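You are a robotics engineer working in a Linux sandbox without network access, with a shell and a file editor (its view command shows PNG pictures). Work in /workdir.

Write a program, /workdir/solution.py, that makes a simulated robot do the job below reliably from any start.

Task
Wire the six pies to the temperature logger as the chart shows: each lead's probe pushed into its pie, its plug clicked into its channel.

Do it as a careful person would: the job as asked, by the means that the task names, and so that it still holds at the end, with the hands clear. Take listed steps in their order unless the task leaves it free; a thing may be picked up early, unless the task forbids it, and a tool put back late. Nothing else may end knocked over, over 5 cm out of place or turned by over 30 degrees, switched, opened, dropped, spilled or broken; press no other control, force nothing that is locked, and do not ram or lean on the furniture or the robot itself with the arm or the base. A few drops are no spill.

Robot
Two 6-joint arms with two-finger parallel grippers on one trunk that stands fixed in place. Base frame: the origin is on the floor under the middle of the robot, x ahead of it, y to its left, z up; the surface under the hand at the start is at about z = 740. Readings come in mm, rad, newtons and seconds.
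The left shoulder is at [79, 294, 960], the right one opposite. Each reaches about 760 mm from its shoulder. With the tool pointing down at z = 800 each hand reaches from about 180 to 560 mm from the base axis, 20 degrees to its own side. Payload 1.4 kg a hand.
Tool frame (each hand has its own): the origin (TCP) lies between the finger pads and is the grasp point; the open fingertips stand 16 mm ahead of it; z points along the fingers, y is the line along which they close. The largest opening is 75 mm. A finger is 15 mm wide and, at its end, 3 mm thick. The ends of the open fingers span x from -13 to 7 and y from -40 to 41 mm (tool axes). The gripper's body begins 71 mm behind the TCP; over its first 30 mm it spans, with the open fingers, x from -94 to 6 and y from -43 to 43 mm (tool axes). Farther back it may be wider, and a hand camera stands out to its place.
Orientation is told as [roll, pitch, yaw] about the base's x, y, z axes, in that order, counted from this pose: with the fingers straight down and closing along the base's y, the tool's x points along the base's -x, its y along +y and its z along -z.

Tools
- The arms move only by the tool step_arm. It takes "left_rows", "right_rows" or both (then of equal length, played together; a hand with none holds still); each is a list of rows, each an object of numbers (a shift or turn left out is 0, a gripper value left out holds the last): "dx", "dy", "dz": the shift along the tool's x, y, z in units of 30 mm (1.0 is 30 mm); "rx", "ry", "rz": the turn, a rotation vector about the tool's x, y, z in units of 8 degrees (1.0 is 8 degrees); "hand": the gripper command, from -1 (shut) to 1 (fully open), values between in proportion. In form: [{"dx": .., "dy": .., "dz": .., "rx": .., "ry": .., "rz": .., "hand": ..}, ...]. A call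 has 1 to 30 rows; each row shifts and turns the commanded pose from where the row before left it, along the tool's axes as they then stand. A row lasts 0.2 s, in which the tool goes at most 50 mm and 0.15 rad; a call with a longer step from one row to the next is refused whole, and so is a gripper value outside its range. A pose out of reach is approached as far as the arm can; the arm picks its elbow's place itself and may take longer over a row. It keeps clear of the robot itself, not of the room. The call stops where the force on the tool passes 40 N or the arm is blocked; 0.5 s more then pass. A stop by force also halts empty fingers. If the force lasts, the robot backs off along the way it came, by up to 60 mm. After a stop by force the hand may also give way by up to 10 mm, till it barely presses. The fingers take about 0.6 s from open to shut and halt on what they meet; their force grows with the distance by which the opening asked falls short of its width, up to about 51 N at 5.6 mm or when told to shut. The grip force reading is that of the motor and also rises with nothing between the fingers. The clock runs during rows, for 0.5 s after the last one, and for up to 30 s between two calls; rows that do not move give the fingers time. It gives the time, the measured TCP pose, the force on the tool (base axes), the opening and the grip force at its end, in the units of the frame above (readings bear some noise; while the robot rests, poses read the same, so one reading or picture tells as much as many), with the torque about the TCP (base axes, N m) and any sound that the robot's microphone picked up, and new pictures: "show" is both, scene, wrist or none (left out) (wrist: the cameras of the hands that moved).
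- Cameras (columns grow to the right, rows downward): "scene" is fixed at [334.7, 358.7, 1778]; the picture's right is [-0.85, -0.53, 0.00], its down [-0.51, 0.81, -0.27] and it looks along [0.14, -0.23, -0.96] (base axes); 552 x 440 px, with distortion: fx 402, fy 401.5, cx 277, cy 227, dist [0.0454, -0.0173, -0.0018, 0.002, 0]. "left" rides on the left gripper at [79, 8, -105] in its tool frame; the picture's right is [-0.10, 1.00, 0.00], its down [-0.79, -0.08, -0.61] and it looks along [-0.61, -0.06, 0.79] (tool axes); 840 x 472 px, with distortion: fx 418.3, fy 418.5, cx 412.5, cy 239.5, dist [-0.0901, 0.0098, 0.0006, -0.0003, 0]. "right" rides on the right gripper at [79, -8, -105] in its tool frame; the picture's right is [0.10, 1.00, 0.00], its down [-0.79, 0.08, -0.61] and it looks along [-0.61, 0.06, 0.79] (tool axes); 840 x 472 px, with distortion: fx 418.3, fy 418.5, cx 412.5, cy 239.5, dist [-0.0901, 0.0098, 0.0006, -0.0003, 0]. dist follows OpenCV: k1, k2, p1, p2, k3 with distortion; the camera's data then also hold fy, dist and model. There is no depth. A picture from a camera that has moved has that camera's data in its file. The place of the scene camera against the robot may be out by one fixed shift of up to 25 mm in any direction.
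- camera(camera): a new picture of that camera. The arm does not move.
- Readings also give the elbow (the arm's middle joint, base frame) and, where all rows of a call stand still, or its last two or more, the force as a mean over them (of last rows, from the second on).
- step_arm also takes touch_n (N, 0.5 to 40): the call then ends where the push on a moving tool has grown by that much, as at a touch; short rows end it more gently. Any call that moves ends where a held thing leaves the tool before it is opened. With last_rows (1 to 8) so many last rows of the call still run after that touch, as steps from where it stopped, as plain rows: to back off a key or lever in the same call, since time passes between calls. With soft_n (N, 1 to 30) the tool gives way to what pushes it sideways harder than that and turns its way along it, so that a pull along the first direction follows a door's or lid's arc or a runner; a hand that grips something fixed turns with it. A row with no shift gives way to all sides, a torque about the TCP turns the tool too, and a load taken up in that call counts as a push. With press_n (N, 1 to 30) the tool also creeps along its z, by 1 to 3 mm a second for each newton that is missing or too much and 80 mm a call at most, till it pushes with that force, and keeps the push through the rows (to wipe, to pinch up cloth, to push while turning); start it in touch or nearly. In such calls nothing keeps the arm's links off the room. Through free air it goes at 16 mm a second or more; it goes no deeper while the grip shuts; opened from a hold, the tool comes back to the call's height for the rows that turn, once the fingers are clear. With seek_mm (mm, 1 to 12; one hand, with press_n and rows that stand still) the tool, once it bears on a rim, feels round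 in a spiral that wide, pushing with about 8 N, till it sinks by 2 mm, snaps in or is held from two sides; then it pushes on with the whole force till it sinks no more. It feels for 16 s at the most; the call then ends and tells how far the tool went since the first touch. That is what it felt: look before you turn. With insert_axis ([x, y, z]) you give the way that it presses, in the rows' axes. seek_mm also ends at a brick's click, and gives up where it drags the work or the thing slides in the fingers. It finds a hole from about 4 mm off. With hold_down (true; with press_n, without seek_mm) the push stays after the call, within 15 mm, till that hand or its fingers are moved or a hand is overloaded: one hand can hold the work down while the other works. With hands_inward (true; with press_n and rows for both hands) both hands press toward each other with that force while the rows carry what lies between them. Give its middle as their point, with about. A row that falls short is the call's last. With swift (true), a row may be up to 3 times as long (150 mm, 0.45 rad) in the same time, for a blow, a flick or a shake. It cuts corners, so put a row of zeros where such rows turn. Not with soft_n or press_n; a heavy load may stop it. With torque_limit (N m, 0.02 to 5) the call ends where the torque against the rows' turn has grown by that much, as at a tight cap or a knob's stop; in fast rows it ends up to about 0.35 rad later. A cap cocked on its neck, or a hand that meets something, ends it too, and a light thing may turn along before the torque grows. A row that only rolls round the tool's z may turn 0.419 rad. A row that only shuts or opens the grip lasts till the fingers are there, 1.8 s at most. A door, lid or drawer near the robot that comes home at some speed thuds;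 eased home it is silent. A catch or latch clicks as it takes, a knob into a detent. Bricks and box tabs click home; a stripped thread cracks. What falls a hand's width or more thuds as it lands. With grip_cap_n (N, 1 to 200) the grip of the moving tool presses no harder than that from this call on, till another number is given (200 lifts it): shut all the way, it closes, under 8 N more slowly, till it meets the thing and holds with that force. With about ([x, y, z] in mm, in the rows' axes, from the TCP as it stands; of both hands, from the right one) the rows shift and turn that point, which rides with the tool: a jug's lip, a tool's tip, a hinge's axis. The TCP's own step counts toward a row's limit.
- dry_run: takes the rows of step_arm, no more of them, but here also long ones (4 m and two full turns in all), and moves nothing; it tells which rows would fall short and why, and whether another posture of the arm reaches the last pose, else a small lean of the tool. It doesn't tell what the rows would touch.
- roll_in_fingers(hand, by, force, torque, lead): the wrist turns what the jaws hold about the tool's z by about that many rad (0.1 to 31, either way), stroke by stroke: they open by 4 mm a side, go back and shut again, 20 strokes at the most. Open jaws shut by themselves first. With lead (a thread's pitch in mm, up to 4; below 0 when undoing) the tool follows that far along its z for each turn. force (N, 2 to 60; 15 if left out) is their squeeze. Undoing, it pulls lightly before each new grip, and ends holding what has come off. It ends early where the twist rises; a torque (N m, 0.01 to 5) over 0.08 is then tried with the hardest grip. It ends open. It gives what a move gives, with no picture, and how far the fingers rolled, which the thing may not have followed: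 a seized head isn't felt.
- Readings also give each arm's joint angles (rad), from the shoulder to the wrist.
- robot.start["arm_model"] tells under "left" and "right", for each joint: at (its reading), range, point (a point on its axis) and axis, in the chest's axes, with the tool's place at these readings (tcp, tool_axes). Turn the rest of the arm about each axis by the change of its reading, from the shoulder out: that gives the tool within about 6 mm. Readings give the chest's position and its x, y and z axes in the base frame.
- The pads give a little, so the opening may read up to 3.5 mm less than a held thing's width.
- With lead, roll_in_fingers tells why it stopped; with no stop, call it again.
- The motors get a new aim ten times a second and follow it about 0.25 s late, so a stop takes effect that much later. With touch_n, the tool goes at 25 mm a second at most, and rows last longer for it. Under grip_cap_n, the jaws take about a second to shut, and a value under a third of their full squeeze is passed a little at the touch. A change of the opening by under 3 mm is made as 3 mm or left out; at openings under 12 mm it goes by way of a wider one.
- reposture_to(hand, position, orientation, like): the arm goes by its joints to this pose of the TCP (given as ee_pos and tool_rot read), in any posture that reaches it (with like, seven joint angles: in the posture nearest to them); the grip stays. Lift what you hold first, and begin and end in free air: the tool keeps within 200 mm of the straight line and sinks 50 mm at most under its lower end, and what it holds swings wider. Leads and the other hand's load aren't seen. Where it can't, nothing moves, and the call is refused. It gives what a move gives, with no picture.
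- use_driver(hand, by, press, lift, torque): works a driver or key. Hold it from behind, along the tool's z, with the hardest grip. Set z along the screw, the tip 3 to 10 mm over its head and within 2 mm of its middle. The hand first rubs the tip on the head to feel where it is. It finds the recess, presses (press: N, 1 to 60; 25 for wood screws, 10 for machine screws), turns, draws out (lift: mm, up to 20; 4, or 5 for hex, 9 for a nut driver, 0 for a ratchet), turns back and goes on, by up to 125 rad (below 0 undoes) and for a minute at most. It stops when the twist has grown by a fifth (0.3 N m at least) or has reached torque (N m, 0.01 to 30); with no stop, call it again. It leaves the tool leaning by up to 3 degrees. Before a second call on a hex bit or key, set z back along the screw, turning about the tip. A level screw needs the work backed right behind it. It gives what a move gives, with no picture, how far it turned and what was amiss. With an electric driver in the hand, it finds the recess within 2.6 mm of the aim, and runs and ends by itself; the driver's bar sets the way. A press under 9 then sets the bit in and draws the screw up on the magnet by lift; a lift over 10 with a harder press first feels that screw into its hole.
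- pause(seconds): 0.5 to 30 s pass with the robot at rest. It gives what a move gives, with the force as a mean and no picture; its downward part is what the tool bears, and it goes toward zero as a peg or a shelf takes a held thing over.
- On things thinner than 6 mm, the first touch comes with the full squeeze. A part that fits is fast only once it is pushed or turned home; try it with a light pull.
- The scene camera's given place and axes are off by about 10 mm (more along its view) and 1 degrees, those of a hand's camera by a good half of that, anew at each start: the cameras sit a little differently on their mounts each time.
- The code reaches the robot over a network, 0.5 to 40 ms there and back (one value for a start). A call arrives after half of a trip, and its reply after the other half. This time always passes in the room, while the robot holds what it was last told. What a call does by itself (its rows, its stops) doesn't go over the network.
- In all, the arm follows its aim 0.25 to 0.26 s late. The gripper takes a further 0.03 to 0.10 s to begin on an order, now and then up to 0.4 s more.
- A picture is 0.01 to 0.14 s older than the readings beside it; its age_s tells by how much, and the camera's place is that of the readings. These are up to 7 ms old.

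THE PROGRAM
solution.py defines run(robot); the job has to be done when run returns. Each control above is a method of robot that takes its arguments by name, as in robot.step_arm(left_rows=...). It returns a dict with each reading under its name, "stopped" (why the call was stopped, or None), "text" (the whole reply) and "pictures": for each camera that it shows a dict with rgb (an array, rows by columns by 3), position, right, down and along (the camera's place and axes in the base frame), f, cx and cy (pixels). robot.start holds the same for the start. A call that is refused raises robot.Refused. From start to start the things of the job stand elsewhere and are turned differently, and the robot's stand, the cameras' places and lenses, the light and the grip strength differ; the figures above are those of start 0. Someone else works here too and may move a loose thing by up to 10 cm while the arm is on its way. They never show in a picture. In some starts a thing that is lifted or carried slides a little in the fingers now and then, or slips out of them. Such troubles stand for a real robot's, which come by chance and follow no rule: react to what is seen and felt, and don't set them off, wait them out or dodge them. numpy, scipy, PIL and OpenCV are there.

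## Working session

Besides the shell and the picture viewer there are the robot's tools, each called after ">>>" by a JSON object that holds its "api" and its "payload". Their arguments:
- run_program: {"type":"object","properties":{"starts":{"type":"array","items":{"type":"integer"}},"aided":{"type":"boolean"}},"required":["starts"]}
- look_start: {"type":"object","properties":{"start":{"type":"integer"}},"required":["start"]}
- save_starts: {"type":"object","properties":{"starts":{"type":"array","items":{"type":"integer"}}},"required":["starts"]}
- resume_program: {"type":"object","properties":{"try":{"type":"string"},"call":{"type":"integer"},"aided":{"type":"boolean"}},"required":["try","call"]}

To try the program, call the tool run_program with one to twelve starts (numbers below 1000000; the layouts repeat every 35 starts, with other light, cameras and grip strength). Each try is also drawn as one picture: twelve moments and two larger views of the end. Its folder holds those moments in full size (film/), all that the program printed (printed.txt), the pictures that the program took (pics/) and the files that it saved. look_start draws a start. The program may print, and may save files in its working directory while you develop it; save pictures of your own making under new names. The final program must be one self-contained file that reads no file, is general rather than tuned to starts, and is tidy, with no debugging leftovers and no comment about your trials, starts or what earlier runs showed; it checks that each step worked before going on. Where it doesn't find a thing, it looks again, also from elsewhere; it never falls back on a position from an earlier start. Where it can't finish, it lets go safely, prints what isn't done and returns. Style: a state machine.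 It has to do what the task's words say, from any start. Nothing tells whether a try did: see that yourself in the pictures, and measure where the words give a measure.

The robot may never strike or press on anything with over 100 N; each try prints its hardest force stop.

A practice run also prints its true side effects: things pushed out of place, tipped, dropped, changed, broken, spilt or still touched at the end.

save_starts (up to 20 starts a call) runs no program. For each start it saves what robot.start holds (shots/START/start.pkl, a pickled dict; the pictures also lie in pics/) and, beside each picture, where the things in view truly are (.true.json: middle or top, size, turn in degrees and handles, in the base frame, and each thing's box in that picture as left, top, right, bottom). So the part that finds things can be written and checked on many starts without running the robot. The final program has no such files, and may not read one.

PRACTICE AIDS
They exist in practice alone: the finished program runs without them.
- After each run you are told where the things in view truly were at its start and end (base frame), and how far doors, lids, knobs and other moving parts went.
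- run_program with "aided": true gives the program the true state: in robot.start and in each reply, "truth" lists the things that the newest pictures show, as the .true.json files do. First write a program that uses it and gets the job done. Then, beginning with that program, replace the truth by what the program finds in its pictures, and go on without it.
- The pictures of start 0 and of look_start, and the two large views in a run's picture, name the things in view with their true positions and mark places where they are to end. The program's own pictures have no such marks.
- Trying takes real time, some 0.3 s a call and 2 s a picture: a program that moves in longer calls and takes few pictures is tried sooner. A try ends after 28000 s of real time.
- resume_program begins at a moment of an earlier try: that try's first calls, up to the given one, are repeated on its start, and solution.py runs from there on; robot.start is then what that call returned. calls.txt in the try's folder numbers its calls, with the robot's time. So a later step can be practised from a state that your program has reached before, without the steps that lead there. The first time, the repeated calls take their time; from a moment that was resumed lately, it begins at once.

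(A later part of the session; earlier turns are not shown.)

```bash
cd /workdir; cat dev/p2_arm.py
```

```text
# ---------------------------------------------------------------- the arms

STIFFNESS = np.array([80.0, 80, 80, 12, 10, 10])                 # of the joints, N m/rad
STICKING = np.radians([.22, .33, .18, .25, .2, .25])              # how far each joint trails its aim
MOST_WOUND = .31                                                  # a joint much farther from its aim counts as blocked
# The controller keeps these spheres round the left hand (centre in its tool frame, radius) out of these boxes.
HAND_SPHERES = np.array([[76, 14, -132, 46], [-30, 20, -65, 75], [-30, -20, -65, 75], [-12, 49, -187, 28],
                         [-12, -49, -187, 28], [4, 38, -4, 34], [4, -38, -4, 34]], float)
FRAME_BOXES = np.array([[[-500, -420, 0], [142, 420, 845]], [[-500, 266, 0], [89, 334, 983]]], float)


class Trouble(Exception):
    """A step did not work."""


def room_from_frame(p, R, side):
    """How far a hand stays from the robot's own frame, with 200 mm counted like a radian of a joint's room."""
    mirror = [1, side, 1]
    centres = (p[..., None, :] + (HAND_SPHERES[:, :3] * mirror) @ inverse(R)) * mirror
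    gaps = np.minimum(*(box_distance(centres, *box) for box in FRAME_BOXES)) - HAND_SPHERES[:, 3]
    return (gaps.min(-1) - 4) / 200


class Arm:
    """One arm. Poses (p, R) are true ones; read and commanded poses are in the motors' terms."""

    def __init__(self, rig, name):
        start = rig.robot.start
        self.rig, self.name = rig, name
        self.side = 1 if name == "left" else -1
        self.kin = Kinematics(start["arm_model"][name], np.array(start["chest position"]))
        self.base = self.kin.points[0]
        self.errors = Errors(Errors.MEAN.copy())
        self.direction = np.zeros(6)
        self.turning_point = None
        self.sag = np.zeros(6)
        self.read(start)
        self.commanded, self.in_step = self.read_pose, True     # in_step: whether the commanded pose is known exactly
        camera = View(start["pictures"][name])
        p, R = self.read_pose
        self.mount = (camera.pos - p) @ R, R.T @ camera.R
        self.wood = wood_colour(camera.rgb)
        self.fingertips = []          # (point in the tool frame, pixel)
        self.sightings = []           # views in which holes were measured

    def read(self, reply):
        name = self.name
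        self.q = np.array(reply[name + "_joint angles"])[self.kin.used]
        R = Rotation.from_euler("xyz", reply[name + "_tool_rot"]).as_matrix() @ FINGERS_DOWN
        self.read_pose = np.array(reply[name + "_ee_pos"], float), R
        self.force = np.array(reply[name + "_force"], float)
        self.torque = np.array(reply[name + "_ft_torque"], float)
        self.width, self.squeeze = reply[name + "_width"], reply[name + "_gripper_force"]
        if self.turning_point is None:
            self.turning_point = self.q
        travel = self.q - self.turning_point
        self.direction = np.clip(self.direction + np.where(np.abs(travel) > .004, travel / .006, 0), -1, 1)
        self.turning_point = np.where(np.abs(travel) > .004, self.q, self.turning_point)

    @property
    def pose(self):
        return self.errors.correct(Posture(self.kin, self.q, self.direction), *self.read_pose)

    @property
    def camera_mount(self):
        """The camera's true place and axes in the tool frame."""
        return self.errors.mounted(*self.mount)

    def reading_for(self, p, R):
        """Pose to command, joint angles and room to the limits for true poses."""
        aim_p, aim_R, q = np.asarray(p, float), R, self.q
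        for _ in range(3):
            q, _ = self.kin.solve(aim_p, aim_R, q)
            direction = np.clip(self.direction + (q - self.q) / .006, -1, 1)
            true_p, true_R = self.errors.correct(Posture(self.kin, q, direction), aim_p, aim_R)
            aim_p, aim_R = aim_p + p - true_p, R @ inverse(true_R) @ aim_R
        q, room = self.kin.solve(aim_p, aim_R, q)
        return aim_p, aim_R, q, np.minimum(room, room_from_frame(aim_p, aim_R, self.side))

    def room(self, p, R):
        return self.reading_for(p, R)[3]

    def accepts(self, poses):
        """Whether the controller would take the tool through some poses to command."""
        commanded = self.commanded
        rows = self.rows(poses)
        self.commanded = commanded
        return "fall short" not in self.rig.robot.dry_run(**{self.name + "_rows": rows})["text"]

    def reaches(self, *poses):
        return self.accepts([self.reading_for(*pose)[:2] for pose in poses])

    def path(self, waypoints, step=44.0):
        """Poses to command, a row apart, through true waypoints: straight, or by the joints where they must."""
        poses, (p0, R0), q0 = [], self.commanded, self.q
        for p, R in waypoints:
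            p1, R1, q1, room = self.reading_for(p, R)
            if room < 0:
                raise Trouble("a pose is out of the %s arm's reach" % self.name)
            swing = rotvec(R0.T @ R1)
            n = max(1, int(np.ceil(max(norm(p1 - p0) / step, norm(swing) / min(.13, step / 150)))))
            share = np.arange(1, n + 1)[:, None] / n
            ps, Rs = p0 + share * (p1 - p0), R0 @ rot(share * swing)
            if n > 2 and self.kin.solve(ps, Rs, q0 + share * (q1 - q0))[1].min() < .005:
                share = np.arange(1, 2 * n + 1)[:, None] / (2 * n)
                ps, Rs = self.kin.forward(q0 + share * (q1 - q0))[:2]
                ps[-1], Rs[-1] = p1, R1
            poses += zip(ps, Rs)
            p0, R0, q0 = p1, R1, q1
        return poses

    def in_short_steps(self, poses):
        """The poses to command, with more between them where a row would be too long."""
        steps = []
        for (p0, R0), (p1, R1) in zip([self.commanded] + poses, poses):
            swing = rotvec(R0.T @ R1)
            n = int(max(norm(p1 - p0) / 46, norm(swing) / .14)) + 1
            steps += [(p0 + k / n * (p1 - p0), R0 @ rot(k / n * swing)) for k in range(1, n + 1)]
        return steps

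    def rows(self, poses, opening=None):
        """Rows of step_arm that lead through poses to command."""
        rows = []
        for p, R in poses:
            p0, R0 = self.commanded
            values = np.r_[(p - p0) @ R0 / 30, np.degrees(rotvec(R0.T @ R)) / 8]
            rows.append(dict(zip(("dx", "dy", "dz", "rx", "ry", "rz"), map(float, values))))
            if opening is not None:
                rows[-1]["hand"] = min(2 * opening / FULL_OPENING - 1, 1.0)
            self.commanded = p, R
        return rows

    def move(self, *waypoints, step=44.0, opening=None, **options):
        return self.rig.drive({self: self.path(waypoints, step)}, opening, **options)

    def get_in_step(self):
        """Command the present aim outright, so that the rows start from a known one again."""
        p, R = self.commanded
        angles = Rotation.from_matrix(R @ FINGERS_DOWN).as_euler("xyz")
        like = np.insert(self.q, 2, 0)
        with contextlib.suppress(self.rig.robot.Refused):
            self.read(self.rig.robot.reposture_to(hand=self.name, position=p.tolist(), orientation=angles.tolist(), like=like.tolist()))
            self.in_step = True
        H.log("in step", self.name, self.read_pose[0] - p)  # dev

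    def joints_for(self, pose):
        return self.kin.solve(*pose, self.q)[0]

    def learn_sag(self, way, trust):
        """Note how far the joints hang from their aims, having last moved the given way (-1 to 1)."""
        trailing = self.joints_for(self.commanded) - self.joints_for(self.read_pose)
        self.sag = self.sag + trust * (trailing - STICKING * way - self.sag)

    def reading_near(self, p, R):
        """The pose that will be read at a true pose nearby."""
        now_p, now_R = self.pose
        return self.read_pose[0] + p - now_p, R @ now_R.T @ self.read_pose[1]

    def nudge(self, p, R, free=True, step=10.0):
        """A short move to a true pose that allows for the joints' sag and friction."""
        q, goal = self.joints_for(self.read_pose), self.joints_for(self.reading_near(p, R))
        way = np.sign(goal - q) * (np.abs(goal - q) > .0005)
        distance = norm(p - self.pose[0])
        if distance > 60:
            raise Trouble("the %s arm has not followed its commands" % self.name)
        shares = np.r_[np.linspace(0, 1, 2 + int(distance / step))[1:], 1]
        aims = q + shares[:, None] * (goal - q) + self.sag + STICKING * way
        reply = self.rig.drive({self: list(zip(*self.kin.forward(aims)[:2]))}, contact=True)
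        if free and not reply["stopped"]:
            self.learn_sag(way, .5 * np.abs(way))
        H.log("nudge", self.name, f"asked {distance:.1f} left", p - self.pose[0], "F", self.force)  # dev
        return reply

    def settle(self, p, R, tolerance=.6, rounds=3):
        """Bring the tool close to a true pose nearby."""
        for _ in range(rounds):
            if norm(self.pose[0] - p) > tolerance:
                self.nudge(p, R)

    def pushing(self, q, force, point, wrist=1.0):
        """The pose to command for a push at a point of the tool, at joint angles q; the wrist does this share of its part."""
        p, R, points, axes = self.kin.forward(q)
        torques = turn(np.cross(axes, ((p + turn(R, point))[..., None, :] - points) / 1000), force)
        wound = torques / STIFFNESS * np.repeat([1, wrist], 3)
        return self.kin.forward(q + self.sag + wound / np.maximum(np.abs(wound).max(-1, keepdims=True) / MOST_WOUND, 1))[:2]

    def press(self, read_pose, forces, point=np.zeros(3)):
        """Command the tool to stay at a read pose, or pass through several, and push with one force after the other.

        Such a command lies far beyond the tool, and must not be one that the controller would cut short."""
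        q = self.joints_for(read_pose)
        if q.ndim > 1:
            q = q + STICKING * np.tanh(np.diff(q, axis=0, prepend=[self.joints_for(self.read_pose)]) / .0005)
        for wrist, share in ((1, 1), (.85, 1), (.7, 1), (.5, 1), (.25, 1), (.5, .8), (.5, .6), (.5, .4)):
            poses = list(zip(*self.pushing(q, share * np.asarray(forces), point, wrist)))
            if not np.any(forces) or self.accepts(poses):
                if wrist < 1: H.log("wrist", wrist, share)  # dev
                return self.rig.drive({self: poses}, contact=True)
        raise Trouble("the %s arm has no room to push" % self.name)

    def relax(self):
        """Stop pushing on whatever the tool touches."""
        self.press(self.read_pose, np.zeros((2, 3)))
        if norm(self.force) > 10 or not self.in_step:
            self.get_in_step()

    def stay(self, rows=1, opening=None, **options):
        return self.rig.drive({self: [self.commanded] * rows}, opening, contact=True, **options)

    def view(self, picture):
        view = View(picture)
        view.arm, view.q, view.direction = self, self.q, self.direction
        view.width, view.read_pose = self.width, (view.pos, view.R)
        view.wood, view.mount = self.wood, self.camera_mount
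        self.locate(view)
        return view

    def locate(self, view):
        posture = Posture(self.kin, view.q, view.direction)
        view.pos, view.R = self.errors.correct(posture, *self.errors.mounted(*view.read_pose))

    def look(self):
        reply = self.rig.robot.camera(camera=self.name)
        view = self.view(reply["pictures"][self.name])
        H.seen(view)  # dev
        return view

    def measure_fingertips(self, view):
        p, R = self.camera_mount
        for sign in (-1, 1):
            point = (FINGERTIP + [0, view.width / 2, 0]) * [1, sign, 1]
            pixel = find_fingertip(view.rgb, view.pixels((point - p) @ R))
            if pixel is not None:
                self.fingertips.append((point, pixel))


class Rig:
    """Both arms, and the tin and the logger by which they are calibrated."""

    def __init__(self, robot):
        self.robot = robot
        self.arms = self.left, self.right = Arm(self, "left"), Arm(self, "right")
        self.lens = View(robot.start["pictures"]["left"])
        self.tin = self.logger = None        # x, y, yaw
        self.tops = None
        self.standing = {}                   # hole: colour of the end that stands in it
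        self.snapped = False                 # whether a snap has been heard since this was cleared

    def other(self, arm):
        return self.right if arm is self.left else self.left

    def drive(self, paths, opening=None, contact=False, resume=True, **options):
        """Play paths of one or both arms; the last call's reply.

        Unless contact is meant, a stop is Trouble, and a call that ends early for another reason is resumed once."""
        before = {arm: arm.commanded for arm in paths}
        paths = {arm: arm.in_short_steps(path) for arm, path in paths.items()}
        count = min(max(map(len, paths.values())), 30)
        rows = {arm.name + "_rows": arm.rows((path + path[-1:] * count)[:count], opening) for arm, path in paths.items()}
        reply = self.robot.step_arm(**rows, **options)
        for arm in self.arms:
            arm.read(reply)
        self.snapped |= "snap" in reply["text"]
        rest, fell_short = {}, False
        for arm, path in paths.items():
            (p, R), played = arm.read_pose, [before[arm]] + path[:count]
            gaps = [max(norm(p - aim_p), 220 * norm(rotvec(R.T @ aim_R))) for aim_p, aim_R in played]
            rest[arm] = path[count:]
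            arm.in_step &= arm.name + " hand out of reach" not in reply["text"]
            if reply["stopped"] or not contact and gaps[-1] > 20:
                H.log("RESYNC", arm.name, reply["stopped"], p - played[-1][0], [l for l in reply["text"].split("\n") if "[" not in l and "width" not in l and "force:" not in l])  # dev
                arm.commanded, arm.in_step, arm.sag = arm.read_pose, False, arm.sag * bool(reply["stopped"])
                rest[arm], fell_short = path[np.argmin(gaps):] * resume, True
            elif not contact:
                way = np.tanh((arm.joints_for(played[-1]) - arm.joints_for(played[-2])) / STICKING)
                arm.learn_sag(way, float(np.abs(way).max() > .5))
        if reply["stopped"] and not contact:
            raise Trouble(reply["stopped"])
        rest = {arm: path for arm, path in rest.items() if path and not reply["stopped"]}
        return self.drive(rest, opening, contact, resume and not fell_short, **options) if rest else reply

    @property
    def holes(self):
        """Pies A to F, then sockets 1 to 6."""
        return self.holes_at(self.tin, self.logger)

    @staticmethod
    def holes_at(tin, logger):
        return np.vstack([placed(PIE_GRID, tin, PIE_Z), placed(SOCKET_ROW, logger, SOCKET_Z)])

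    def boxes(self):
        """Pose, lowest and highest corner of the tin, its pies, the logger and the chart behind it."""
        return [(self.tin, [-96, -128, TABLE_Z], [81, 128, 777]), (self.tin, [-74, -115, 777], [74, 115, 795]),
                (self.logger, [-30, -123, TABLE_Z], [60, 123, SOCKET_Z]), (self.logger, [85, -165, TABLE_Z], [150, 165, 950])]

    def clearance(self, points):
        """Distance of points from the boxes and the standing ends; below 0 inside them."""
        distances = []
        for hole in self.holes[list(self.standing)]:
            offset = points - hole
            offset[..., 2] = np.maximum(offset[..., 2] - 42, 0)
            distances.append(norm(offset) - BODY_RADIUS)
        for pose, low, high in self.boxes():
            distances.append(box_distance((points - [pose[0], pose[1], 0]) @ about_z(pose[2]), low, high))
        return np.min(distances, 0)

    def calibrate(self):
        """Fit both arms' errors and the places of tin and logger to everything that was measured."""
        size = len(Errors.MEAN)
        data = []
        for arm in self.arms:
            views = arm.sightings
            seen = [(i, k, uv) for i, view in enumerate(views) for k, uv in view.holes.items()]
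            stack = lambda get: np.array([get(view) for view in views])
            posture = Posture(arm.kin, stack(lambda v: v.q), stack(lambda v: v.direction)) if views else None
            data.append((posture, stack(lambda v: v.read_pose[0]), stack(lambda v: v.read_pose[1]),
                         [np.array(c) for c in zip(*seen)], [np.array(c) for c in zip(*arm.fingertips)]))
        places = np.r_[self.tin, self.logger]

        def misfit(x, which):
            posture, p, R, seen, tips = data[which]
            scaled = x[6 + which * size:][:size]
            errors, parts = Errors(Errors.MEAN + scaled * Errors.SPREAD), [np.zeros((0, 2))]
            if seen:
                p, R = errors.correct(posture, *errors.mounted(p, R))
                index, hole, uv = seen
                points = self.holes_at(x[:3], x[3:6])[hole]
                parts.append((self.lens.pixels(turn(inverse(R[index]), points - p[index])) - uv) / .7)
            if tips:
                p, R = errors.mounted(*self.arms[which].mount)
                parts.append((self.lens.pixels((tips[0] - p) @ R) - tips[1]) / .5)
            return np.r_[np.vstack(parts).ravel(), scaled]

        x = np.concatenate([places] + [(arm.errors.values - Errors.MEAN) / Errors.SPREAD for arm in self.arms])
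        for _ in range(8):
            normal, gradient = np.diag(np.r_[np.full(6, 1e-3), np.zeros(2 * size)]), np.zeros(len(x))
            for which in (0, 1):
                free = np.r_[:6, 6 + which * size:6 + (which + 1) * size]
                r = misfit(x, which)
                J = np.array([misfit(x + 1e-3 * (np.arange(len(x)) == k), which) - r for k in free]) / 1e-3
                trust = np.r_[1 / (1 + r[:-size] ** 2 / 16), np.ones(size)]
                normal[np.ix_(free, free)] += J * trust @ J.T
                gradient[free] += J * trust @ r
            step = np.linalg.solve(normal, gradient)
            x = x - step
            if np.abs(step).max() < .05:
                break
        self.tin, self.logger = x[:3], x[3:6]
        for which, arm in enumerate(self.arms):
            arm.errors = Errors(Errors.MEAN + x[6 + which * size:][:size] * Errors.SPREAD)
            for view in arm.sightings:
                arm.locate(view)

    def fit_view(self, view, points, pixels, spread=(30, 6)):
        """Correct a view's pose by known points; the largest misfit in pixels."""
        p, R = view.pos, view.R

        def misfit(x):
            view.pos, view.R = p + x[:3], rot(np.radians(x[3:])) @ R
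            return np.r_[(view.project(points) - pixels).ravel() / .3, x / np.repeat(spread, 3)]

        misfit(least_squares(misfit, np.zeros(6)).x)
        return norm(view.project(points) - pixels).max()

    def row_is_known(self):
        return any(max(view.holes) > 5 for arm in self.arms for view in arm.sightings)

    def identify_holes(self, view, reach, warp):
        """Set view.holes = {index in self.holes: pixel} for the holes that the view shows.

        A part of the row of sockets counts only where it cannot be mistaken for another part."""
        holes, view.holes = self.holes, {}
        for first, kind, half in ((0, "pie", (85, 115)), (6, "socket", (45, 110))):
            pattern = holes[first:first + 6]
            found = find_holes(view, kind, pattern.mean(0), np.add(half, max(reach, 25)))
            pairs = match_pattern(pattern, found, reach, warp, 3 + 30 * warp)
            if len(pairs) >= (3 if kind == "pie" or reach < SOCKET_PITCH / 2 else 6):
                view.holes.update({first + k: view.project(found[j]) for k, j in pairs.items()})
                self.fit_view(view, holes[list(view.holes)], np.array(list(view.holes.values())))
                reach = 14
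            reach = reach if self.row_is_known() else 60
        return view.holes
```

```bash
cd /workdir; cat dev/t81.py; sed -n 1,120p dev/p4_survey.py; diff dev_055/p7_insert.py dev/p7_insert.py
```

```text
# per-view play of joints, from the calibration views
import sys; sys.path.insert(0,'dev')
from ev import *
H.log=lambda *a:0
def calibrate(self,PLAY):
    size = len(Errors.MEAN); data = []
    for arm in self.arms:
        views = arm.sightings
        seen = [(i, k, uv) for i, view in enumerate(views) for k, uv in view.holes.items()]
        stack = lambda get: np.array([get(view) for view in views])
        posture = Posture(arm.kin, stack(lambda v: v.q), stack(lambda v: v.direction)) if views else None
        data.append((posture, stack(lambda v: v.read_pose[0]), stack(lambda v: v.read_pose[1]),[np.array(c) for c in zip(*seen)], [np.array(c) for c in zip(*arm.fingertips)]))
    def misfit(x, which):
        posture, p, R, seen, tips = data[which]
        scaled = x[6 + which * size:][:size]
        errors, parts = Errors(Errors.MEAN + scaled * Errors.SPREAD), [np.zeros((0, 2))]
        p, R = errors.correct(posture, *errors.mounted(p, R)); index, hole, uv = seen
        points = self.holes_at(x[:3], x[3:6])[hole]
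        parts.append((self.lens.pixels(turn(inverse(R[index]), points - p[index])) - uv) / .7)
        p, R = errors.mounted(*self.arms[which].mount)
        parts.append((self.lens.pixels((tips[0] - p) @ R) - tips[1]) / .5)
        return np.r_[np.vstack(parts).ravel(), scaled]
    x = np.concatenate([self.tin,self.logger,np.zeros(2*size)]); ns=[np.zeros(6*len(a.sightings)) for a in self.arms]; out=[0,0]
    for it in range(10):
        N=len(x)+len(ns[0])+len(ns[1]); normal=np.diag(np.r_[np.full(6,1e-3),np.zeros(2*size),np.ones(N-len(x))]); g=np.zeros(N)
        for w in (0,1):
            free = np.r_[:6, 6 + w * size:6 + (w + 1) * size]; r=misfit(x,w)
            J = np.array([misfit(x + 1e-3 * (np.arange(len(x)) == k), w) - r for k in free]) / 1e-3
            idx=np.repeat(data[w][3][0],2); idx=np.r_[idx,np.full(len(r)-len(idx),-1)]
            Jn=np.vstack([J[15:21]/2*PLAY[:,None]*(idx==i) for i in range(len(ns[w])//6)])
            e=r+ns[w]@Jn; out[w]=np.sqrt(np.mean(e[:-size]**2))*.7
            trust=np.r_[1/(1+e[:-size]**2/16),np.ones(size)]
            J=np.vstack([J,Jn]); free=np.r_[free,len(x)+w*len(ns[0])+np.arange(len(ns[w]))]
            normal[np.ix_(free,free)]+=J*trust@J.T; g[free]+=J*trust@r
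        s=np.linalg.solve(normal,g); x=x-s[:len(x)]; ns=np.split(-s[len(x):],[len(ns[0])])
    for w,a in enumerate(self.arms):
        sc=x[6+w*size:][:size]; E=Errors.MEAN+sc*Errors.SPREAD
        pl=ns[w].reshape(-1,6)*PLAY+np.array([v.direction for v in a.sightings])*E[45:51]
        yield a,np.sum(sc**2),out[w],pl
def go(run):
    cks=sorted(glob.glob(f'runs/{run}/ck/*'),key=lambda f:int(f.split('/')[-1].split('_')[0]))
    rig=pickle.load(open(cks[0],'rb')).rig; vs=[v for v in views(run) if v.tag=='survey' and v.n<70]
    for a in rig.arms:
        a.sightings=[]
        if '642' in run: a.errors=Errors(Errors.MEAN.copy())
        for v in [v for v in vs if v.arm==a.name and v.width<5][-10:]:
            load(v); v.arm=a; a.locate(v)
            if len(rig.identify_holes(v,60,.18))>=4: a.sightings.append(v)
    s=''
    for a,st,rms,pl in calibrate(rig,np.array([.5,.03,.03,.05,.3,.3])):
        d=np.array([v.direction for v in a.sightings])
        s+=f'{run[9:]} {a.name[0]} strain {st:3.0f} rms {rms:.2f} q0 '+' '.join(f"{'+' if k>0 else '-'}:{p:5.2f}" for p,k in zip(pl[:,0],d[:,0]))+f' ptp {np.ptp(pl,axis=0).round(2).tolist()}\n'
    return s
if __name__=='__main__':
    from multiprocessing import Pool
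    print(''.join(Pool(2).map(go,[r[5:] for a in sys.argv[1:] for r in sorted(glob.glob(f'runs/{a}*'))])))


# ---------------------------------------------------------------- survey

def home_pose(arm):
    return np.array([270.0, arm.side * 350, 950]), leaning(0, 0)


def go_home(rig, *arms):
    rig.drive({arm: arm.path([home_pose(arm)]) for arm in arms or rig.arms})
    for arm in arms or rig.arms:
        if not arm.in_step:
            arm.get_in_step()


def nearest_in_reach(arm, p, R, toward):
    """The first pose with some room to the joints' limits on the way from (p, R) to another pose."""
    share = np.linspace(0, 1, 11)[:, None]
    ps, Rs = p + share * (toward[0] - p), R @ rot(share * rotvec(R.T @ toward[1]))
    good = arm.room(ps, Rs) > .04
    k = np.argmax(good) if good.any() else -1
    return ps[k], Rs[k]


def viewpoint(arm, target, distance, yaw, tilt, ahead=0.0, outward=0.0):
    """A pose near the one whose camera sees target from this far, some degrees above its fingertips.

    The hand may also lean outward, to its own side of the robot."""
    R = rot([-arm.side * np.radians(outward), 0, 0]) @ leaning(yaw, tilt)
    camera = arm.mount[0]
    sight = about_y(ahead) @ unit(FINGERTIP * [1, 0, 1] - camera)
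    p = target - R @ (camera + distance * sight)
    radial = heading(target - arm.base)
    easy = arm.base * [1, 1, 0] + about_z(radial) @ [340, 0, min(p[2], 930)]
    return nearest_in_reach(arm, p, R, (easy, leaning(radial, max(tilt, 15))))


def measure_hands(rig):
    """Find where each camera sits by its fingertips, seen against the table at several openings."""
    for shift, opening in ((0, 75), (25, 45), (50, 75), (-25, 45), (75, 60), (-50, 75), (100, 45)):
        arms = [arm for arm in rig.arms if len(arm.fingertips) < 7]
        if not arms:
            return
        poses = {arm: (home_pose(arm)[0] + [abs(shift) + 30, arm.side * shift, -30], leaning(0, 0)) for arm in arms}
        rig.drive({arm: arm.path([pose]) for arm, pose in poses.items()}, opening)
        for arm in arms:
            arm.measure_fingertips(arm.look())
    if min(len(arm.fingertips) for arm in rig.arms) < 3:
        raise Trouble("the fingertips are not seen")


def holes_from_here(arm, kind, middle, half, adjust=lambda view: None):
    """Places of the holes seen with the fingers open and shut, which hide different parts of the picture."""
    found = []
    for opening in (0, FULL_OPENING) if arm.width < 30 else (FULL_OPENING, 0):
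        if abs(arm.width - opening) > 5:
            arm.stay(opening=opening)
        view = arm.look()
        adjust(view)
        for point in find_holes(view, kind, middle, half):
            if all(norm(point - other) > 4 for other in found):
                found.append(point)
        yield np.reshape(found, (-1, 3))


def pattern_pose(model, found, middle, reach, tolerance):
    """(x, y, yaw) of a pattern of six holes if all of them are among those found."""
    pairs = match_pattern(model + np.r_[middle[:2], 0], found, reach, .45, tolerance)
    if len(pairs) < 6:
        return None
    points = found[[pairs[k] for k in range(6)]]
    centre = points.mean(0)
    factor = np.vdot(model @ [1, 1j, 0], (points - centre) @ [1, 1j, 0]) / np.sum(model ** 2)
    return np.r_[centre[:2], np.degrees(np.angle(factor))] if abs(abs(factor) - 1) < .17 else None


def find_tin(rig):
    for x, y in ((340, 30), (270, 30), (410, 30), (340, 120), (340, -60), (420, 120), (260, -60)):
        arm = rig.left if y > 0 else rig.right
        if abs(rig.other(arm).pose[0][1]) < 280:
            go_home(rig, rig.other(arm))
        arm.move(viewpoint(arm, np.array([x, y, PIE_Z]), 320, 0, 0, ahead=3))
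        for found in holes_from_here(arm, "pie", (350, 30), (220, 300)):
            rig.tin = pattern_pose(PIE_GRID, found, (350, 30), 300, 10)
            if rig.tin is not None:
                return arm
    raise Trouble("the tin is not found")


def find_logger(rig, arm):
    rig.logger = rig.tin + [150, 0, 0]
    guess = np.r_[rig.logger[:2], PIE_Z]

    def adjust(view):
        found = find_holes(view, "pie", rig.tin, (130, 160))
        pairs = match_pattern(rig.holes[:6], found, 38, .15, 7)
        if len(pairs) >= 4:
            rig.fit_view(view, rig.holes[list(pairs)], view.project(found[list(pairs.values())]))

    for dy, yaw, distance, ahead in ((0, -10, 290, -5), (30, -25, 270, 0), (-30, 0, 260, 4), (0, -35, 240, 6)):
        arm.move(viewpoint(arm, guess + [0, dy, 0], distance, arm.side * yaw, 0, ahead))
        for found in holes_from_here(arm, "socket", guess, (100, 200), adjust):
            pose = pattern_pose(SOCKET_ROW, found, guess, 130, 3.5)
            if pose is not None:
                rig.logger = pose
                return
    raise Trouble("the logger is not found")


def drop_odd_view(rig, arm):
    """Leave out a view that is at odds with the others, as when a joint's play happened to lie on the other side."""
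    views = arm.sightings

    def strain_without(odd):
        arm.sightings = [view for view in views if view is not odd]
        rig.calibrate()
        return arm.errors.strain + 20 * (odd is not None)

    strain_without(min(views + [None], key=strain_without))
    H.log("odd view", len(views), len(arm.sightings), arm.errors.strain)  # dev
8a9
> BRUSHED = {"plug": (26, 17, 0), "probe": (35, 35, 0)}       # half axes of the patch that is cleared of leads round a hole
103,107c104,115
< def brush_aside(arm, p, R):
<     """Take the tip round a read pose, just above the top, so that no lead stays where the body would pinch it."""
<     radii = np.r_[5, 8, np.full(9, 12), 6]
<     circle = radii[:, None] * about_z(heading(arm.read_pose[0] - p) + 45 * np.arange(len(radii)))[..., 0]
<     arm.press((np.vstack([lift_off(arm, p[2]), p + circle]), R), np.zeros(3))
---
> def brush_aside(arm, held, top, p, R, level):
>     """Take the tip from a read pose round the hole, just above the top, so that no lead stays to be pinched there."""
>     touch_down(arm, held, p, R)
>     p = np.r_[p[:2], arm.read_pose[0][2] + max(level - tip_of(arm, held)[2] + 1, 2)]
>     spiral = np.r_[.2, .45, .75, np.ones(13), .6, .2][:, None] * about_z(30 * np.arange(18))[..., 0]
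>     spiral = spiral * BRUSHED[held.kind] @ about_z(top.pose[2]).T
>     spiral[-3:, 2] = 3
>     room = np.minimum(arm.kin.solve(p + spiral, R, arm.q)[1], room_from_frame(p + spiral, R, arm.side))
>     H.log("brush", f"{level - tip_of(arm, held)[2]:.1f} room {room.min():.2f}")  # dev
>     spiral[room < .03] *= .35
>     arm.press((np.vstack([lift_off(arm, p[2]), p + spiral]), R), np.zeros(3))
>     H.log("brushed", arm.read_pose[0] - p - spiral[-1], arm.force)  # dev
151a160
>     brush_aside(arm, held, top, p, R, level)
169,172c178
<         p, depth = p + offset + miss, level - tip_of(arm, held)[2]
<         if count == 0:
<             H.log("brush", f"{depth:.1f}")  # dev
<             brush_aside(arm, np.r_[p[:2], arm.read_pose[0][2] + max(depth + 1, 2)], R)
---
>         p = p + offset + miss
```

```bash
cd /workdir; sed -n 120,312p dev/p4_survey.py; grep -n "class Errors" -A62 dev/p1_geom.py
```

```text
    H.log("odd view", len(views), len(arm.sightings), arm.errors.strain)  # dev


def calibrate_arm(rig, arm):
    """Look at tin and logger from postures like those of the work."""
    tin, logger = np.r_[rig.tin[:2], PIE_Z], np.r_[rig.logger[:2], SOCKET_Z]
    between = (2 * tin + logger) / 3
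    radial = heading(between - arm.base)
    s = arm.side
    looks = [(between, 300, -s * 10, 0, 3), (between, 270, radial, 10, 5), (tin, 270, -s * 5, -12, 6),
             (tin, 260, radial - s * 40, 5, 8), (between + [0, s * 130, 0], 290, s * 10, 0, 0),
             (between, 270, -s * 85, 15, 8), (between, 280, radial - s * 25, 45, 16), (tin, 230, radial, 35, 10),
             (logger, 220, radial + s * 10, 35, 5), (between, 290, s * 15, 30, 12)]
    for look in looks:
        arm.move(viewpoint(arm, *look), opening=0)
        view = arm.look()
        if len(rig.identify_holes(view, *((60, .18) if len(arm.sightings) < 2 else (25, .1)))) >= 4:
            arm.sightings.append(view)
            rig.calibrate()
            if len(arm.sightings) > 3 and arm.errors.strain > 35:
                drop_odd_view(rig, arm)
    H.log("calibrated", arm.name, len(arm.sightings), arm.errors.strain)  # dev
    if len(arm.sightings) < 5:
        raise Trouble("the %s camera does not see enough of the holes" % arm.name)


class Top:
    """The top of the tin or of the logger, with the look by which it is found again if it is moved."""

    STEP = 1.5
    # The kinds of hole and of end, the index of the first hole, their pattern, the height and the outline.
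    SHAPES = {"tin": ("pie", "probe", 0, PIE_GRID, PIE_Z, (-96, 81, -128, 128)),
              "logger": ("socket", "plug", 6, SOCKET_ROW, SOCKET_Z, (-34, 62, -127, 127))}

    def __init__(self, rig, name, views):
        self.rig, self.name = rig, name
        self.first_place, self.pushes = self.pose[:2].copy(), 0
        self.kind, self.end_kind, self.first, self.pattern, self.z, self.outline = self.SHAPES[name]
        detail, weight = np.moveaxis([self.patch(view, self.detail(view), self.pose, 0) for view in views], 1, 0)
        self.look = np.float32(detail.sum(0) / (weight.sum(0) + .5))

    @property
    def pose(self):
        return getattr(self.rig, self.name)

    def local(self, point):
        return (point - np.r_[self.pose[:2], 0]) @ about_z(self.pose[2])

    def distance(self, point):
        """How far from the outline a point is, seen from above; below 0 inside it."""
        return box_distance(self.local(point)[:2], np.array(self.outline[::2]), np.array(self.outline[1::2]))

    def detail(self, view):
        """The picture's brightness or, for the tin, warmth; and where the hand leaves it in view."""
        red, green, blue = cv2.split(np.log(view.rgb + np.float32(15)))
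        return np.dstack([green if self.name == "logger" else red - blue, 1 - silhouette(view, own_hand(view))])

    def patch(self, view, detail, pose, margin):
        """The contrasts on the top as it would be at a pose, and their weights."""
        x0, x1, y0, y1 = self.outline + margin * np.array([-1, 1, -1, 1])
        values, seen = view.sample(placed(plane_grid(x0, x1, y0, y1, 0, self.STEP), pose, self.z), detail)
        level, weight = values[..., 0], values[..., 1] * seen
        blur = lambda sigma: cv2.GaussianBlur(level * weight, (0, 0), sigma) / (cv2.GaussianBlur(weight, (0, 0), sigma) + 1e-3)
        return np.tanh(3 * (blur(1) - blur(7 if self.name == "logger" else 22))) * weight, weight

    def matches(self, view, reach=114):
        """The present pose and then those at which the view shows the top best, each with its score."""
        detail, turns, scores = self.detail(view), np.arange(-24, 25, 3), []
        overlap = lambda a, b: cv2.matchTemplate(a, b, cv2.TM_CCORR)
        for degrees in turns:
            new, weight = self.patch(view, detail, self.pose + [0, 0, degrees], reach)
            energy = overlap(new ** 2, np.ones_like(self.look)) * (overlap(weight, self.look ** 2) + .3 * np.sum(self.look ** 2))
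            scores.append(overlap(new, self.look) / np.sqrt(np.maximum(energy, 1)))
        scores, middle = np.array(scores), int(reach / self.STEP)
        yield self.pose, scores[len(turns) // 2, middle - 1:middle + 2, middle - 1:middle + 2].max()
        for _ in range(3):
            k, i, j = np.unravel_index(scores.argmax(), scores.shape)
            pose = self.pose + [0, 0, turns[k]]
            pose[:2] = placed(np.array([i - middle, j - middle, 0]) * self.STEP, pose, 0)[:2]
            yield pose, scores[k, i, j]
            scores[:, max(i - 12, 0):i + 13, max(j - 12, 0):j + 13] = 0

    def is_taken(self, k):
        return self.first + k in self.rig.standing

    def holes_at(self, pose, found, taken=False, within=5.0):
        """{index in the pattern: place} of the free holes, or the taken ones, that were found near their places at a pose."""
        gaps = norm(found - placed(self.pattern, pose, self.z)[:, None])
        return {k: found[row.argmin()] for k, row in enumerate(gaps) if self.is_taken(k) == taken and np.any(row < within)}

    def shift_to(self, pose):
        return norm(placed(self.pattern, pose, 0) - placed(self.pattern, self.pose, 0)).max()

    def track(self, view):
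        """Take note if a view from above shows that the top has been moved.

        It looks much the same when shifted by the holes' spacing, so the free and the taken holes have a say."""
        found = find_holes(view, self.kind, self.pose, (170, 220))

        def merit(pose, score):
            votes = len(self.holes_at(pose, found)) - len(self.holes_at(pose, found, taken=True))
            doubt = 0 if pose is self.pose else np.interp(self.shift_to(pose), (0, 25), (.06, .22))
            H.log("match", self.name, pose - self.pose, f"{score:.2f} votes {votes} doubt {doubt:.2f}")  # dev
            return max(score, .22) + .07 * votes - doubt

        pose = max(self.matches(view), key=lambda match: merit(*match))[0]
        seen = self.holes_at(pose, found)
        indices, places = list(seen), np.reshape(list(seen.values()), (-1, 3))
        misfit = lambda x: np.r_[(placed(self.pattern[indices], pose + x, self.z) - places).ravel() / .5, x / [3, 3, 1]]
        pose = pose + least_squares(misfit, np.zeros(3), loss="soft_l1").x
        if self.shift_to(pose) > 7:
            H.log("MOVED", self.name, pose - self.pose, indices)  # dev
            setattr(self.rig, self.name, pose)

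    def marks(self, view, holes):
        """Pairs of an index in the pattern and a ray on which that hole may lie: a free hole's, or a standing end's."""
        found = find_holes(view, self.kind, holes.mean(0), (100, 130))
        marks = [(norm(holes - place).argmin(), place) for place in found if norm(holes - place).min() < 26]
        marks = [(k, place) for k, place in marks if not self.is_taken(k)]
        for k in filter(self.is_taken, range(6)):
            colour = self.rig.standing[self.first + k]
            if colour != "white":
                end = standing_end(view, colour, self.end_kind, holes[k], (9, 11))
                marks += [(k, end.front)] * int(end.quality > .45 and end.seen > .6)
        return [(k, unit(place - view.pos)) for k, place in marks]

    def sight(self, view, index, expected):
        """Where a hole is by a view's reckoning, even if only its neighbours show; None if they do not."""
        target = index - self.first
        around = (self.pattern - self.pattern[target]) @ about_z(self.pose[2]).T
        marks = self.marks(view, expected + around)

        def gaps(x, chosen):
            holes = expected + x[:3] + around @ about_z(x[3]).T - view.pos
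            return np.reshape([np.cross(marks[m][1], holes[marks[m][0]]) for m in chosen], (-1, 3))

        def fit(chosen):
            prior = lambda x: np.r_[np.arcsinh(x[[0, 1, 3]] / [3.5, 3.5, 1.5]), x[2] / 2.5]     # it may have been moved
            return least_squares(lambda x: np.r_[gaps(x, chosen).ravel() / .6, prior(x)], np.zeros(4))

        every = range(len(marks))
        groups = {tuple(np.flatnonzero(norm(gaps(fit(set(pair)).x, every)) < 1.8))
                  for pair in itertools.combinations_with_replacement(every, 2)}
        best, hole = 2.4, None
        for group in groups:
            result = fit(group)
            if 4 * len(group) - result.cost > best:
                best, hole = 4 * len(group) - result.cost, expected + result.x[:3]
                for ray in (marks[m][1] for m in group if marks[m][0] == target):
                    hole = view.pos + ray * (ray @ (hole - view.pos))
                self.told = [int(marks[m][0]) for m in group], result.x  # dev
        H.log("marks", target, [int(k) for k, _ in marks], *((self.told + (f"merit {best:.1f}",)) if hole is not None else ()))  # dev
        return hole


def look_over(rig):
    """Look at tin and logger from above, to find them again if they have been moved; the taken holes that are empty.

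    From straight above, a dark end can pass for a hole, so an empty one has to show from two sides."""
    arm, empty = rig.left if rig.tin[1] > 0 else rig.right, set()
    for top in rig.tops:
        suspects = set(range(6))
        for distance, outward in ((320, 0), (260, 22)):
            arm.move(viewpoint(arm, np.r_[top.pose[:2], top.z], distance, -10 * arm.side, 0, 8, outward), opening=0)
            view = arm.look()
            if not outward:
                top.track(view)
            suspects &= set(top.holes_at(top.pose, find_holes(view, top.kind, top.pose, (100, 130)), taken=True))
            H.draw(view, [], "over", sc=1)  # dev
            if not suspects:
                break
        empty |= {top.first + k for k in suspects}
    go_home(rig, arm)
    H.log("empty", empty)  # dev
    return empty


def survey(rig):
    """Find tin and logger, and calibrate both arms on them."""
    for arm in rig.arms:
        arm.sightings = []
    go_home(rig)
    measure_hands(rig)
    first = find_tin(rig)
    find_logger(rig, first)
    for arm in (first, rig.other(first)):
        calibrate_arm(rig, arm)
        go_home(rig, arm)
    if not rig.row_is_known():
        raise Trouble("the sockets are never seen all together")
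    views = rig.left.sightings + rig.right.sightings
    rig.tops = Top(rig, "tin", views), Top(rig, "logger", views)
    for arm in rig.arms: arm.sightings = []  # dev
158:class Errors:
159-    """How the true arm and its camera differ from their readings; a vector with a prior.
160-
161-    It holds the camera's mount, a shift of the arm's base, each joint's angle error as a sum
162-    of the terms of Posture, and the skew of each joint's axis. Angles are in degrees."""
163-
164-    MEAN = np.concatenate([np.zeros(9), np.zeros(24), [0, 0, .3, .3, 0, 0], [0, .05, 0, .1, .05, .05],
165-                           [-.11, -.04, 0, -.03, -.08, -.02], np.zeros(12)])
166-    SPREAD = np.concatenate([[7, 7, 9, .9, .9, .9, 1.5, 1.5, 1.5], [2] * 6, [.9] * 6, [.3] * 12,
167-                             [.01, .2, .3, .6, .5, .3], [.01, .1, .1, .2, .25, .4], [.04] * 6, [.4] * 12])
168-
169-    def __init__(self, values):
170-        self.values = values
171-
172-    @property
173-    def strain(self):
174-        """How unlikely such errors are: the sum of their squares, each in units of its spread."""
175-        return np.sum(((self.values - self.MEAN) / self.SPREAD) ** 2)
176-
177-    def correct(self, posture, p, R):
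178-        """True pose of something on the hand that is read at (p, R)."""
179-        x = self.values
180-        angle = np.sum(posture.terms * x[9:51].reshape(7, 6), -2)
181-        skew = np.sum(posture.across * x[51:].reshape(2, 6, 1), -3)
182-        turns = rot(np.radians(posture.axes * angle[..., None] + skew))
183-        for k in range(5, -1, -1):
184-            pivot = posture.points[..., k, :]
185-            p, R = pivot + turn(turns[..., k, :, :], p - pivot), turns[..., k, :, :] @ R
186-        return p + x[6:9], R
187-
188-    def mounted(self, p, R):
189-        """Pose of the camera that is said to be at (p, R), as it really sits on its mount."""
190-        return p + R @ self.values[:3], R @ rot(np.radians(self.values[3:6]))
191-
192-
193-# ---------------------------------------------------------------- pictures
194-
195-class View:
196-    """A picture with its camera's lens and pose (pos, and R with the columns right, down, along)."""
197-
198-    def __init__(self, picture):
199-        self.rgb = picture["rgb"]
200-        self.focal = np.array([picture["f"], picture.get("fy", picture["f"])])
201-        self.centre = np.array([picture["cx"], picture["cy"]])
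202-        self.dist = np.array(picture.get("dist", np.zeros(5)), float)
203-        self.pos = np.array(picture["position"], float)
204-        self.R = orthonormal([picture["right"], picture["down"], picture["along"]])
205-
206-    def pixels(self, local):
207-        z = np.maximum(local[..., 2], 1e-3)
208-        x, y = local[..., 0] / z, local[..., 1] / z
209-        r2 = np.minimum(x * x + y * y, 2.5)
210-        k1, k2, p1, p2, k3 = self.dist
211-        gain = 1 + r2 * (k1 + r2 * (k2 + r2 * k3))
212-        return np.stack([x * gain + 2 * p1 * x * y + p2 * (r2 + 2 * x * x),
213-                         y * gain + p1 * (r2 + 2 * y * y) + 2 * p2 * x * y], -1) * self.focal + self.centre
214-
215-    def project(self, points):
216-        return self.pixels((np.asarray(points, float) - self.pos) @ self.R)
217-
218-    def inside(self, uv, border=1):
219-        size = np.array(self.rgb.shape[1::-1])
220-        return np.all((uv >= border) & (uv <= size - 1 - border), -1)
```

```bash
cd /workdir; cat dev/p8_job.py
```

```text
# ---------------------------------------------------------------- the job

# The chart: each lead's colour, its pie and its channel.
CHART = {"blue": ("A", 5), "black": ("B", 2), "purple": ("C", 6), "red": ("D", 3), "green": ("E", 1), "white": ("F", 4)}
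# The leads that are laid out on either side, from the tin outward. In this order none is drawn across another's ends.
LEADS = {"right": ("black", "white", "purple"), "left": ("green", "blue", "red")}
MIDDLE_SOCKETS = (8, 9)          # among the holes: channels 3 and 4


class Task:
    """One end to be put into its hole."""

    def __init__(self, arm, colour, kind):
        self.arm, self.colour, self.kind = arm, colour, kind
        pie, channel = CHART[colour]
        self.hole = "ABCDEF".index(pie) if kind == "probe" else 5 + channel
        self.partner = None                  # the lead's other end
        self.done = False
        self.failures = 0

    def __str__(self):
        return "the %s %s" % (self.colour, self.kind)


class Job:
    """The state machine. Each state is a method that returns the name of the next one."""

    TRIES = 4
    AFTER_TROUBLE = {"survey": "survey", "plan": "choose", "take_hooked": "lay_down", "unhook": "lay_down",
                     "lay_down": "release", "release": "retreat", "recover": "retreat",
                     "retreat": "choose", "inspect": "finish", "finish": None}

    def __init__(self, robot):
        self.rig = Rig(robot)
        self.tasks = []
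        self.state = "survey"
        self.surveys = 0
        self.task = self.arm = self.end = self.held = self.landing = self.hole = self.tip = self.obstacle = None
        self.hooked = None                   # a task whose lead is caught under the logger
        self.stances = []                    # those tried with the end that is held

    def run(self):
        while self.state:
            H.state(self)  # dev
            try:
                self.state = getattr(self, self.state)()
            except (Trouble, self.rig.robot.Refused) as trouble:
                print("%s: %s" % (self.state, trouble))
                H.log("TROUBLE", trouble)  # dev
                self.state = self.AFTER_TROUBLE.get(self.state, "recover")

    def survey(self):
        rig, self.surveys = self.rig, self.surveys + 1
        if self.surveys > 2:
            return "finish"
        survey(rig)
        across = np.r_[PIE_GRID[:, 1], SOCKET_ROW[:, 1]]
        for colour in LEADS["right"] + LEADS["left"]:
            arm = rig.left if colour in LEADS["left"] else rig.right
            probe, plug = Task(arm, colour, "probe"), Task(arm, colour, "plug")
            probe.partner, plug.partner = plug, probe
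            # The end whose hole is nearer to the lead's side goes first: it drags the other end least.
            self.tasks += sorted((probe, plug), key=lambda task: -arm.side * across[task.hole])
        return "plan"

    def find(self, task):
        """Look for a task's end on the table, first where its lead is laid out."""
        arm, last = task.arm, task.partner.hole in self.rig.standing
        out = min(230 + 75 * LEADS[arm.name].index(task.colour), 280 if last else 400)
        hint = np.array([380, self.rig.tin[1] + arm.side * out, AXIS_Z])
        return seek(self.rig, arm, task.colour, (task.kind,) if last else (task.kind, task.partner.kind), hint)

    def plan(self):
        """See whether the logger stands on the left lead that lies next to it."""
        task = next(task for task in self.tasks if task.arm is self.rig.left)
        self.arm = task.arm
        self.hooked = task if self.find(task).hooked else None
        return "choose"

    def choose(self):
        waiting = [task for task in self.tasks if task.hole not in self.rig.standing and task.failures < self.TRIES]
        if not waiting:
            return "inspect"
        self.task = min(waiting, key=lambda task: task.failures // 2)
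        if self.arm not in (None, self.task.arm):
            go_home(self.rig, self.arm)
        self.arm, self.held, self.stances, self.rig.snapped = self.task.arm, None, [], False
        return "seek"

    def seek(self):
        self.end = self.find(self.task)
        return "approach"

    def approach(self):
        rig, arm = self.rig, self.arm
        if grasps(rig, arm, self.end) or not in_the_way(rig, arm, self.end):
            self.end, *self.landing = approach(rig, arm, self.task.colour, self.end)
        self.obstacle = in_the_way(rig, arm, self.end)
        return "make_room" if self.obstacle else "pick"

    def make_room(self):
        push_aside(self.arm, self.obstacle, self.end)
        return "retreat"

    def pick(self):
        self.held = pick(self.arm, self.task.colour, self.end, *self.landing)
        return "lift"

    def lift(self):
        self.held = lift(self.arm, self.task.colour, self.held)
        if self.held.grip[0] < -5 - 2 * self.task.failures:
            raise Trouble("%s sits too near the edge of the pads" % self.task)
        return "swing"

    def swing(self):
        rig, arm, task = self.rig, self.arm, self.task
        swings = plan_swing(rig, arm, self.held, task.hole)
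        tether = rig.holes[task.partner.hole] + 42 * UP if task.partner.hole in rig.standing else None
        meet(rig, arm, self.held, tether)
        self.held = pivot(rig, arm, task.colour, self.held, *swings)
        part(rig, arm)
        self.held = in_hand(arm.look(), task.colour, self.held, (6, 3, 1, 0, 1), (4, 2.5, 2, .7, 2), trust=.5)
        return "hover"

    def hover(self):
        self.hole, stance = hover(self.rig, self.arm, self.held, self.task.hole, self.stances)
        self.stances.append(stance)
        self.tip = self.hole - 9 * UP        # where the end is looked for if it leaves the fingers
        return "enter"

    def enter(self):
        task, self.rig.snapped = self.task, False
        self.held, entered = enter(self.rig, self.arm, task.colour, self.held, task.hole, self.hole, self.stances[-1])
        if not entered and len(self.stances) == 3:
            raise Trouble("%s does not find its hole" % task)
        return "push" if entered else "hover"

    def push(self):
        for _ in range(3):
            self.tip = tip_of(self.arm, self.held)
            if push_home(self.rig, self.arm, self.held, self.task.hole):
                return "take_hooked" if self.hooked and self.task.hole in MIDDLE_SOCKETS else "release"
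            if not holding(self.arm):
                raise Trouble("%s has left the fingers" % self.task)
            loosen(self.arm)                 # this lets the end line up with its hole
            self.arm.stay(opening=0, grip_cap_n=FULL_GRIP)
        raise Trouble("%s does not snap in" % self.task)

    def take_hooked(self):
        """While one hand keeps hold of a plug in the logger, the other takes an end of the lead that is caught."""
        rig, task = self.rig, self.hooked
        if task.arm is self.arm:
            return "release"
        self.end, *landing = approach(rig, task.arm, task.colour, self.find(task))
        pick(task.arm, task.colour, self.end, *landing)
        return "unhook"

    def unhook(self):
        flat = self.arm.read_pose
        H.draw(self.arm.look(), [], "flat", sc=1)  # dev
        try:
            tip_logger(self.rig, self.arm, self.held, flat, range(3, 27))
            H.draw(self.arm.look(), [], "tipped", sc=1)  # dev
            if not tow(self.hooked.arm, unit(self.end.axis * [1, 1, 0])):
                raise Trouble("the %s lead does not come out from under the logger" % self.hooked.colour)
        finally:
            H.draw(self.hooked.arm.look(), [], "towed", sc=1)  # dev
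            tip_logger(self.rig, self.arm, self.held, flat, (10, 8, 6, 4, 2, 0, 0))
        return "lay_down"

    def lay_down(self):
        arm, self.hooked = self.hooked.arm, None
        arm.relax()
        if holding(arm):
            lower_to_table(arm, *arm.pose, (12, 18, 24, 30))
            arm.relax()
            arm.stay(2, opening=RELEASE_OPENING)
        rise(arm, OVER_ENDS)
        go_home(self.rig, arm)
        return "release"

    def regrip(self):
        task = self.task
        withdraw(self.arm)
        self.held = take_again(self.rig, self.arm, task.colour, self.held, task.hole, self.tip)
        return "push" if self.held else "retreat"

    def release(self):
        self.task.done, self.held = self.rig.snapped, None
        self.rig.standing[self.task.hole] = self.task.colour
        withdraw(self.arm)
        rise(self.arm, OVER_LEADS)
        H.draw(self.arm.look(), [], "left", sc=1)  # dev
        return "choose"

    def recover(self):
        """Lay down what the hand holds, or leave it where it is if it is fast in its hole."""
        rig, arm, task = self.rig, self.arm, self.task
        task.failures += 1
        H.draw(arm.look(), [], "trouble", sc=1)  # dev
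        arm.relax()
        if abs(rig.other(arm).pose[0][1] - home_pose(rig.other(arm))[0][1]) > 40:
            part(rig, arm)
        if self.held is None or not holding(arm):
            return "regrip" if self.stances and task.failures < self.TRIES else "retreat"
        arm.stay(opening=0, grip_cap_n=FULL_GRIP)
        entered = norm(self.held.carried(*arm.pose).along(PIN_LENGTH[task.kind] / 2) - rig.holes[task.hole]) < 18
        if entered and (rig.snapped or not draw_out(arm)):
            arm.relax()
            return "release"
        rise(arm, OVER_ENDS)
        set_down(rig, arm, self.held, self.end.grip)
        return "retreat"

    def retreat(self):
        """Take both hands home, open, and see whether tin and logger are still in their places."""
        rig, arm = self.rig, self.arm
        arm.relax()
        arm.stay(2, opening=max(arm.width, RELEASE_OPENING))
        rise(arm, OVER_LEADS)
        go_home(rig)
        look_over(rig)
        return "choose"

    def inspect(self):
        """See that no end has come out again."""
        go_home(self.rig)
        empty = look_over(self.rig)
        for task in self.tasks:
            if task.hole in empty:
                task.done, task.failures = False, task.failures + 1
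                del self.rig.standing[task.hole]
        return "choose" if empty else "finish"

    def finish(self):
        left = [str(task) for task in self.tasks if not task.done] if self.tasks else ["all of the wiring"]
        print("not done: " + ", ".join(left) if left else "all six pies are wired")
        go_home(self.rig)


def run(robot):
    robot = H.wrap(robot)  # dev
    Job(robot).run()
```

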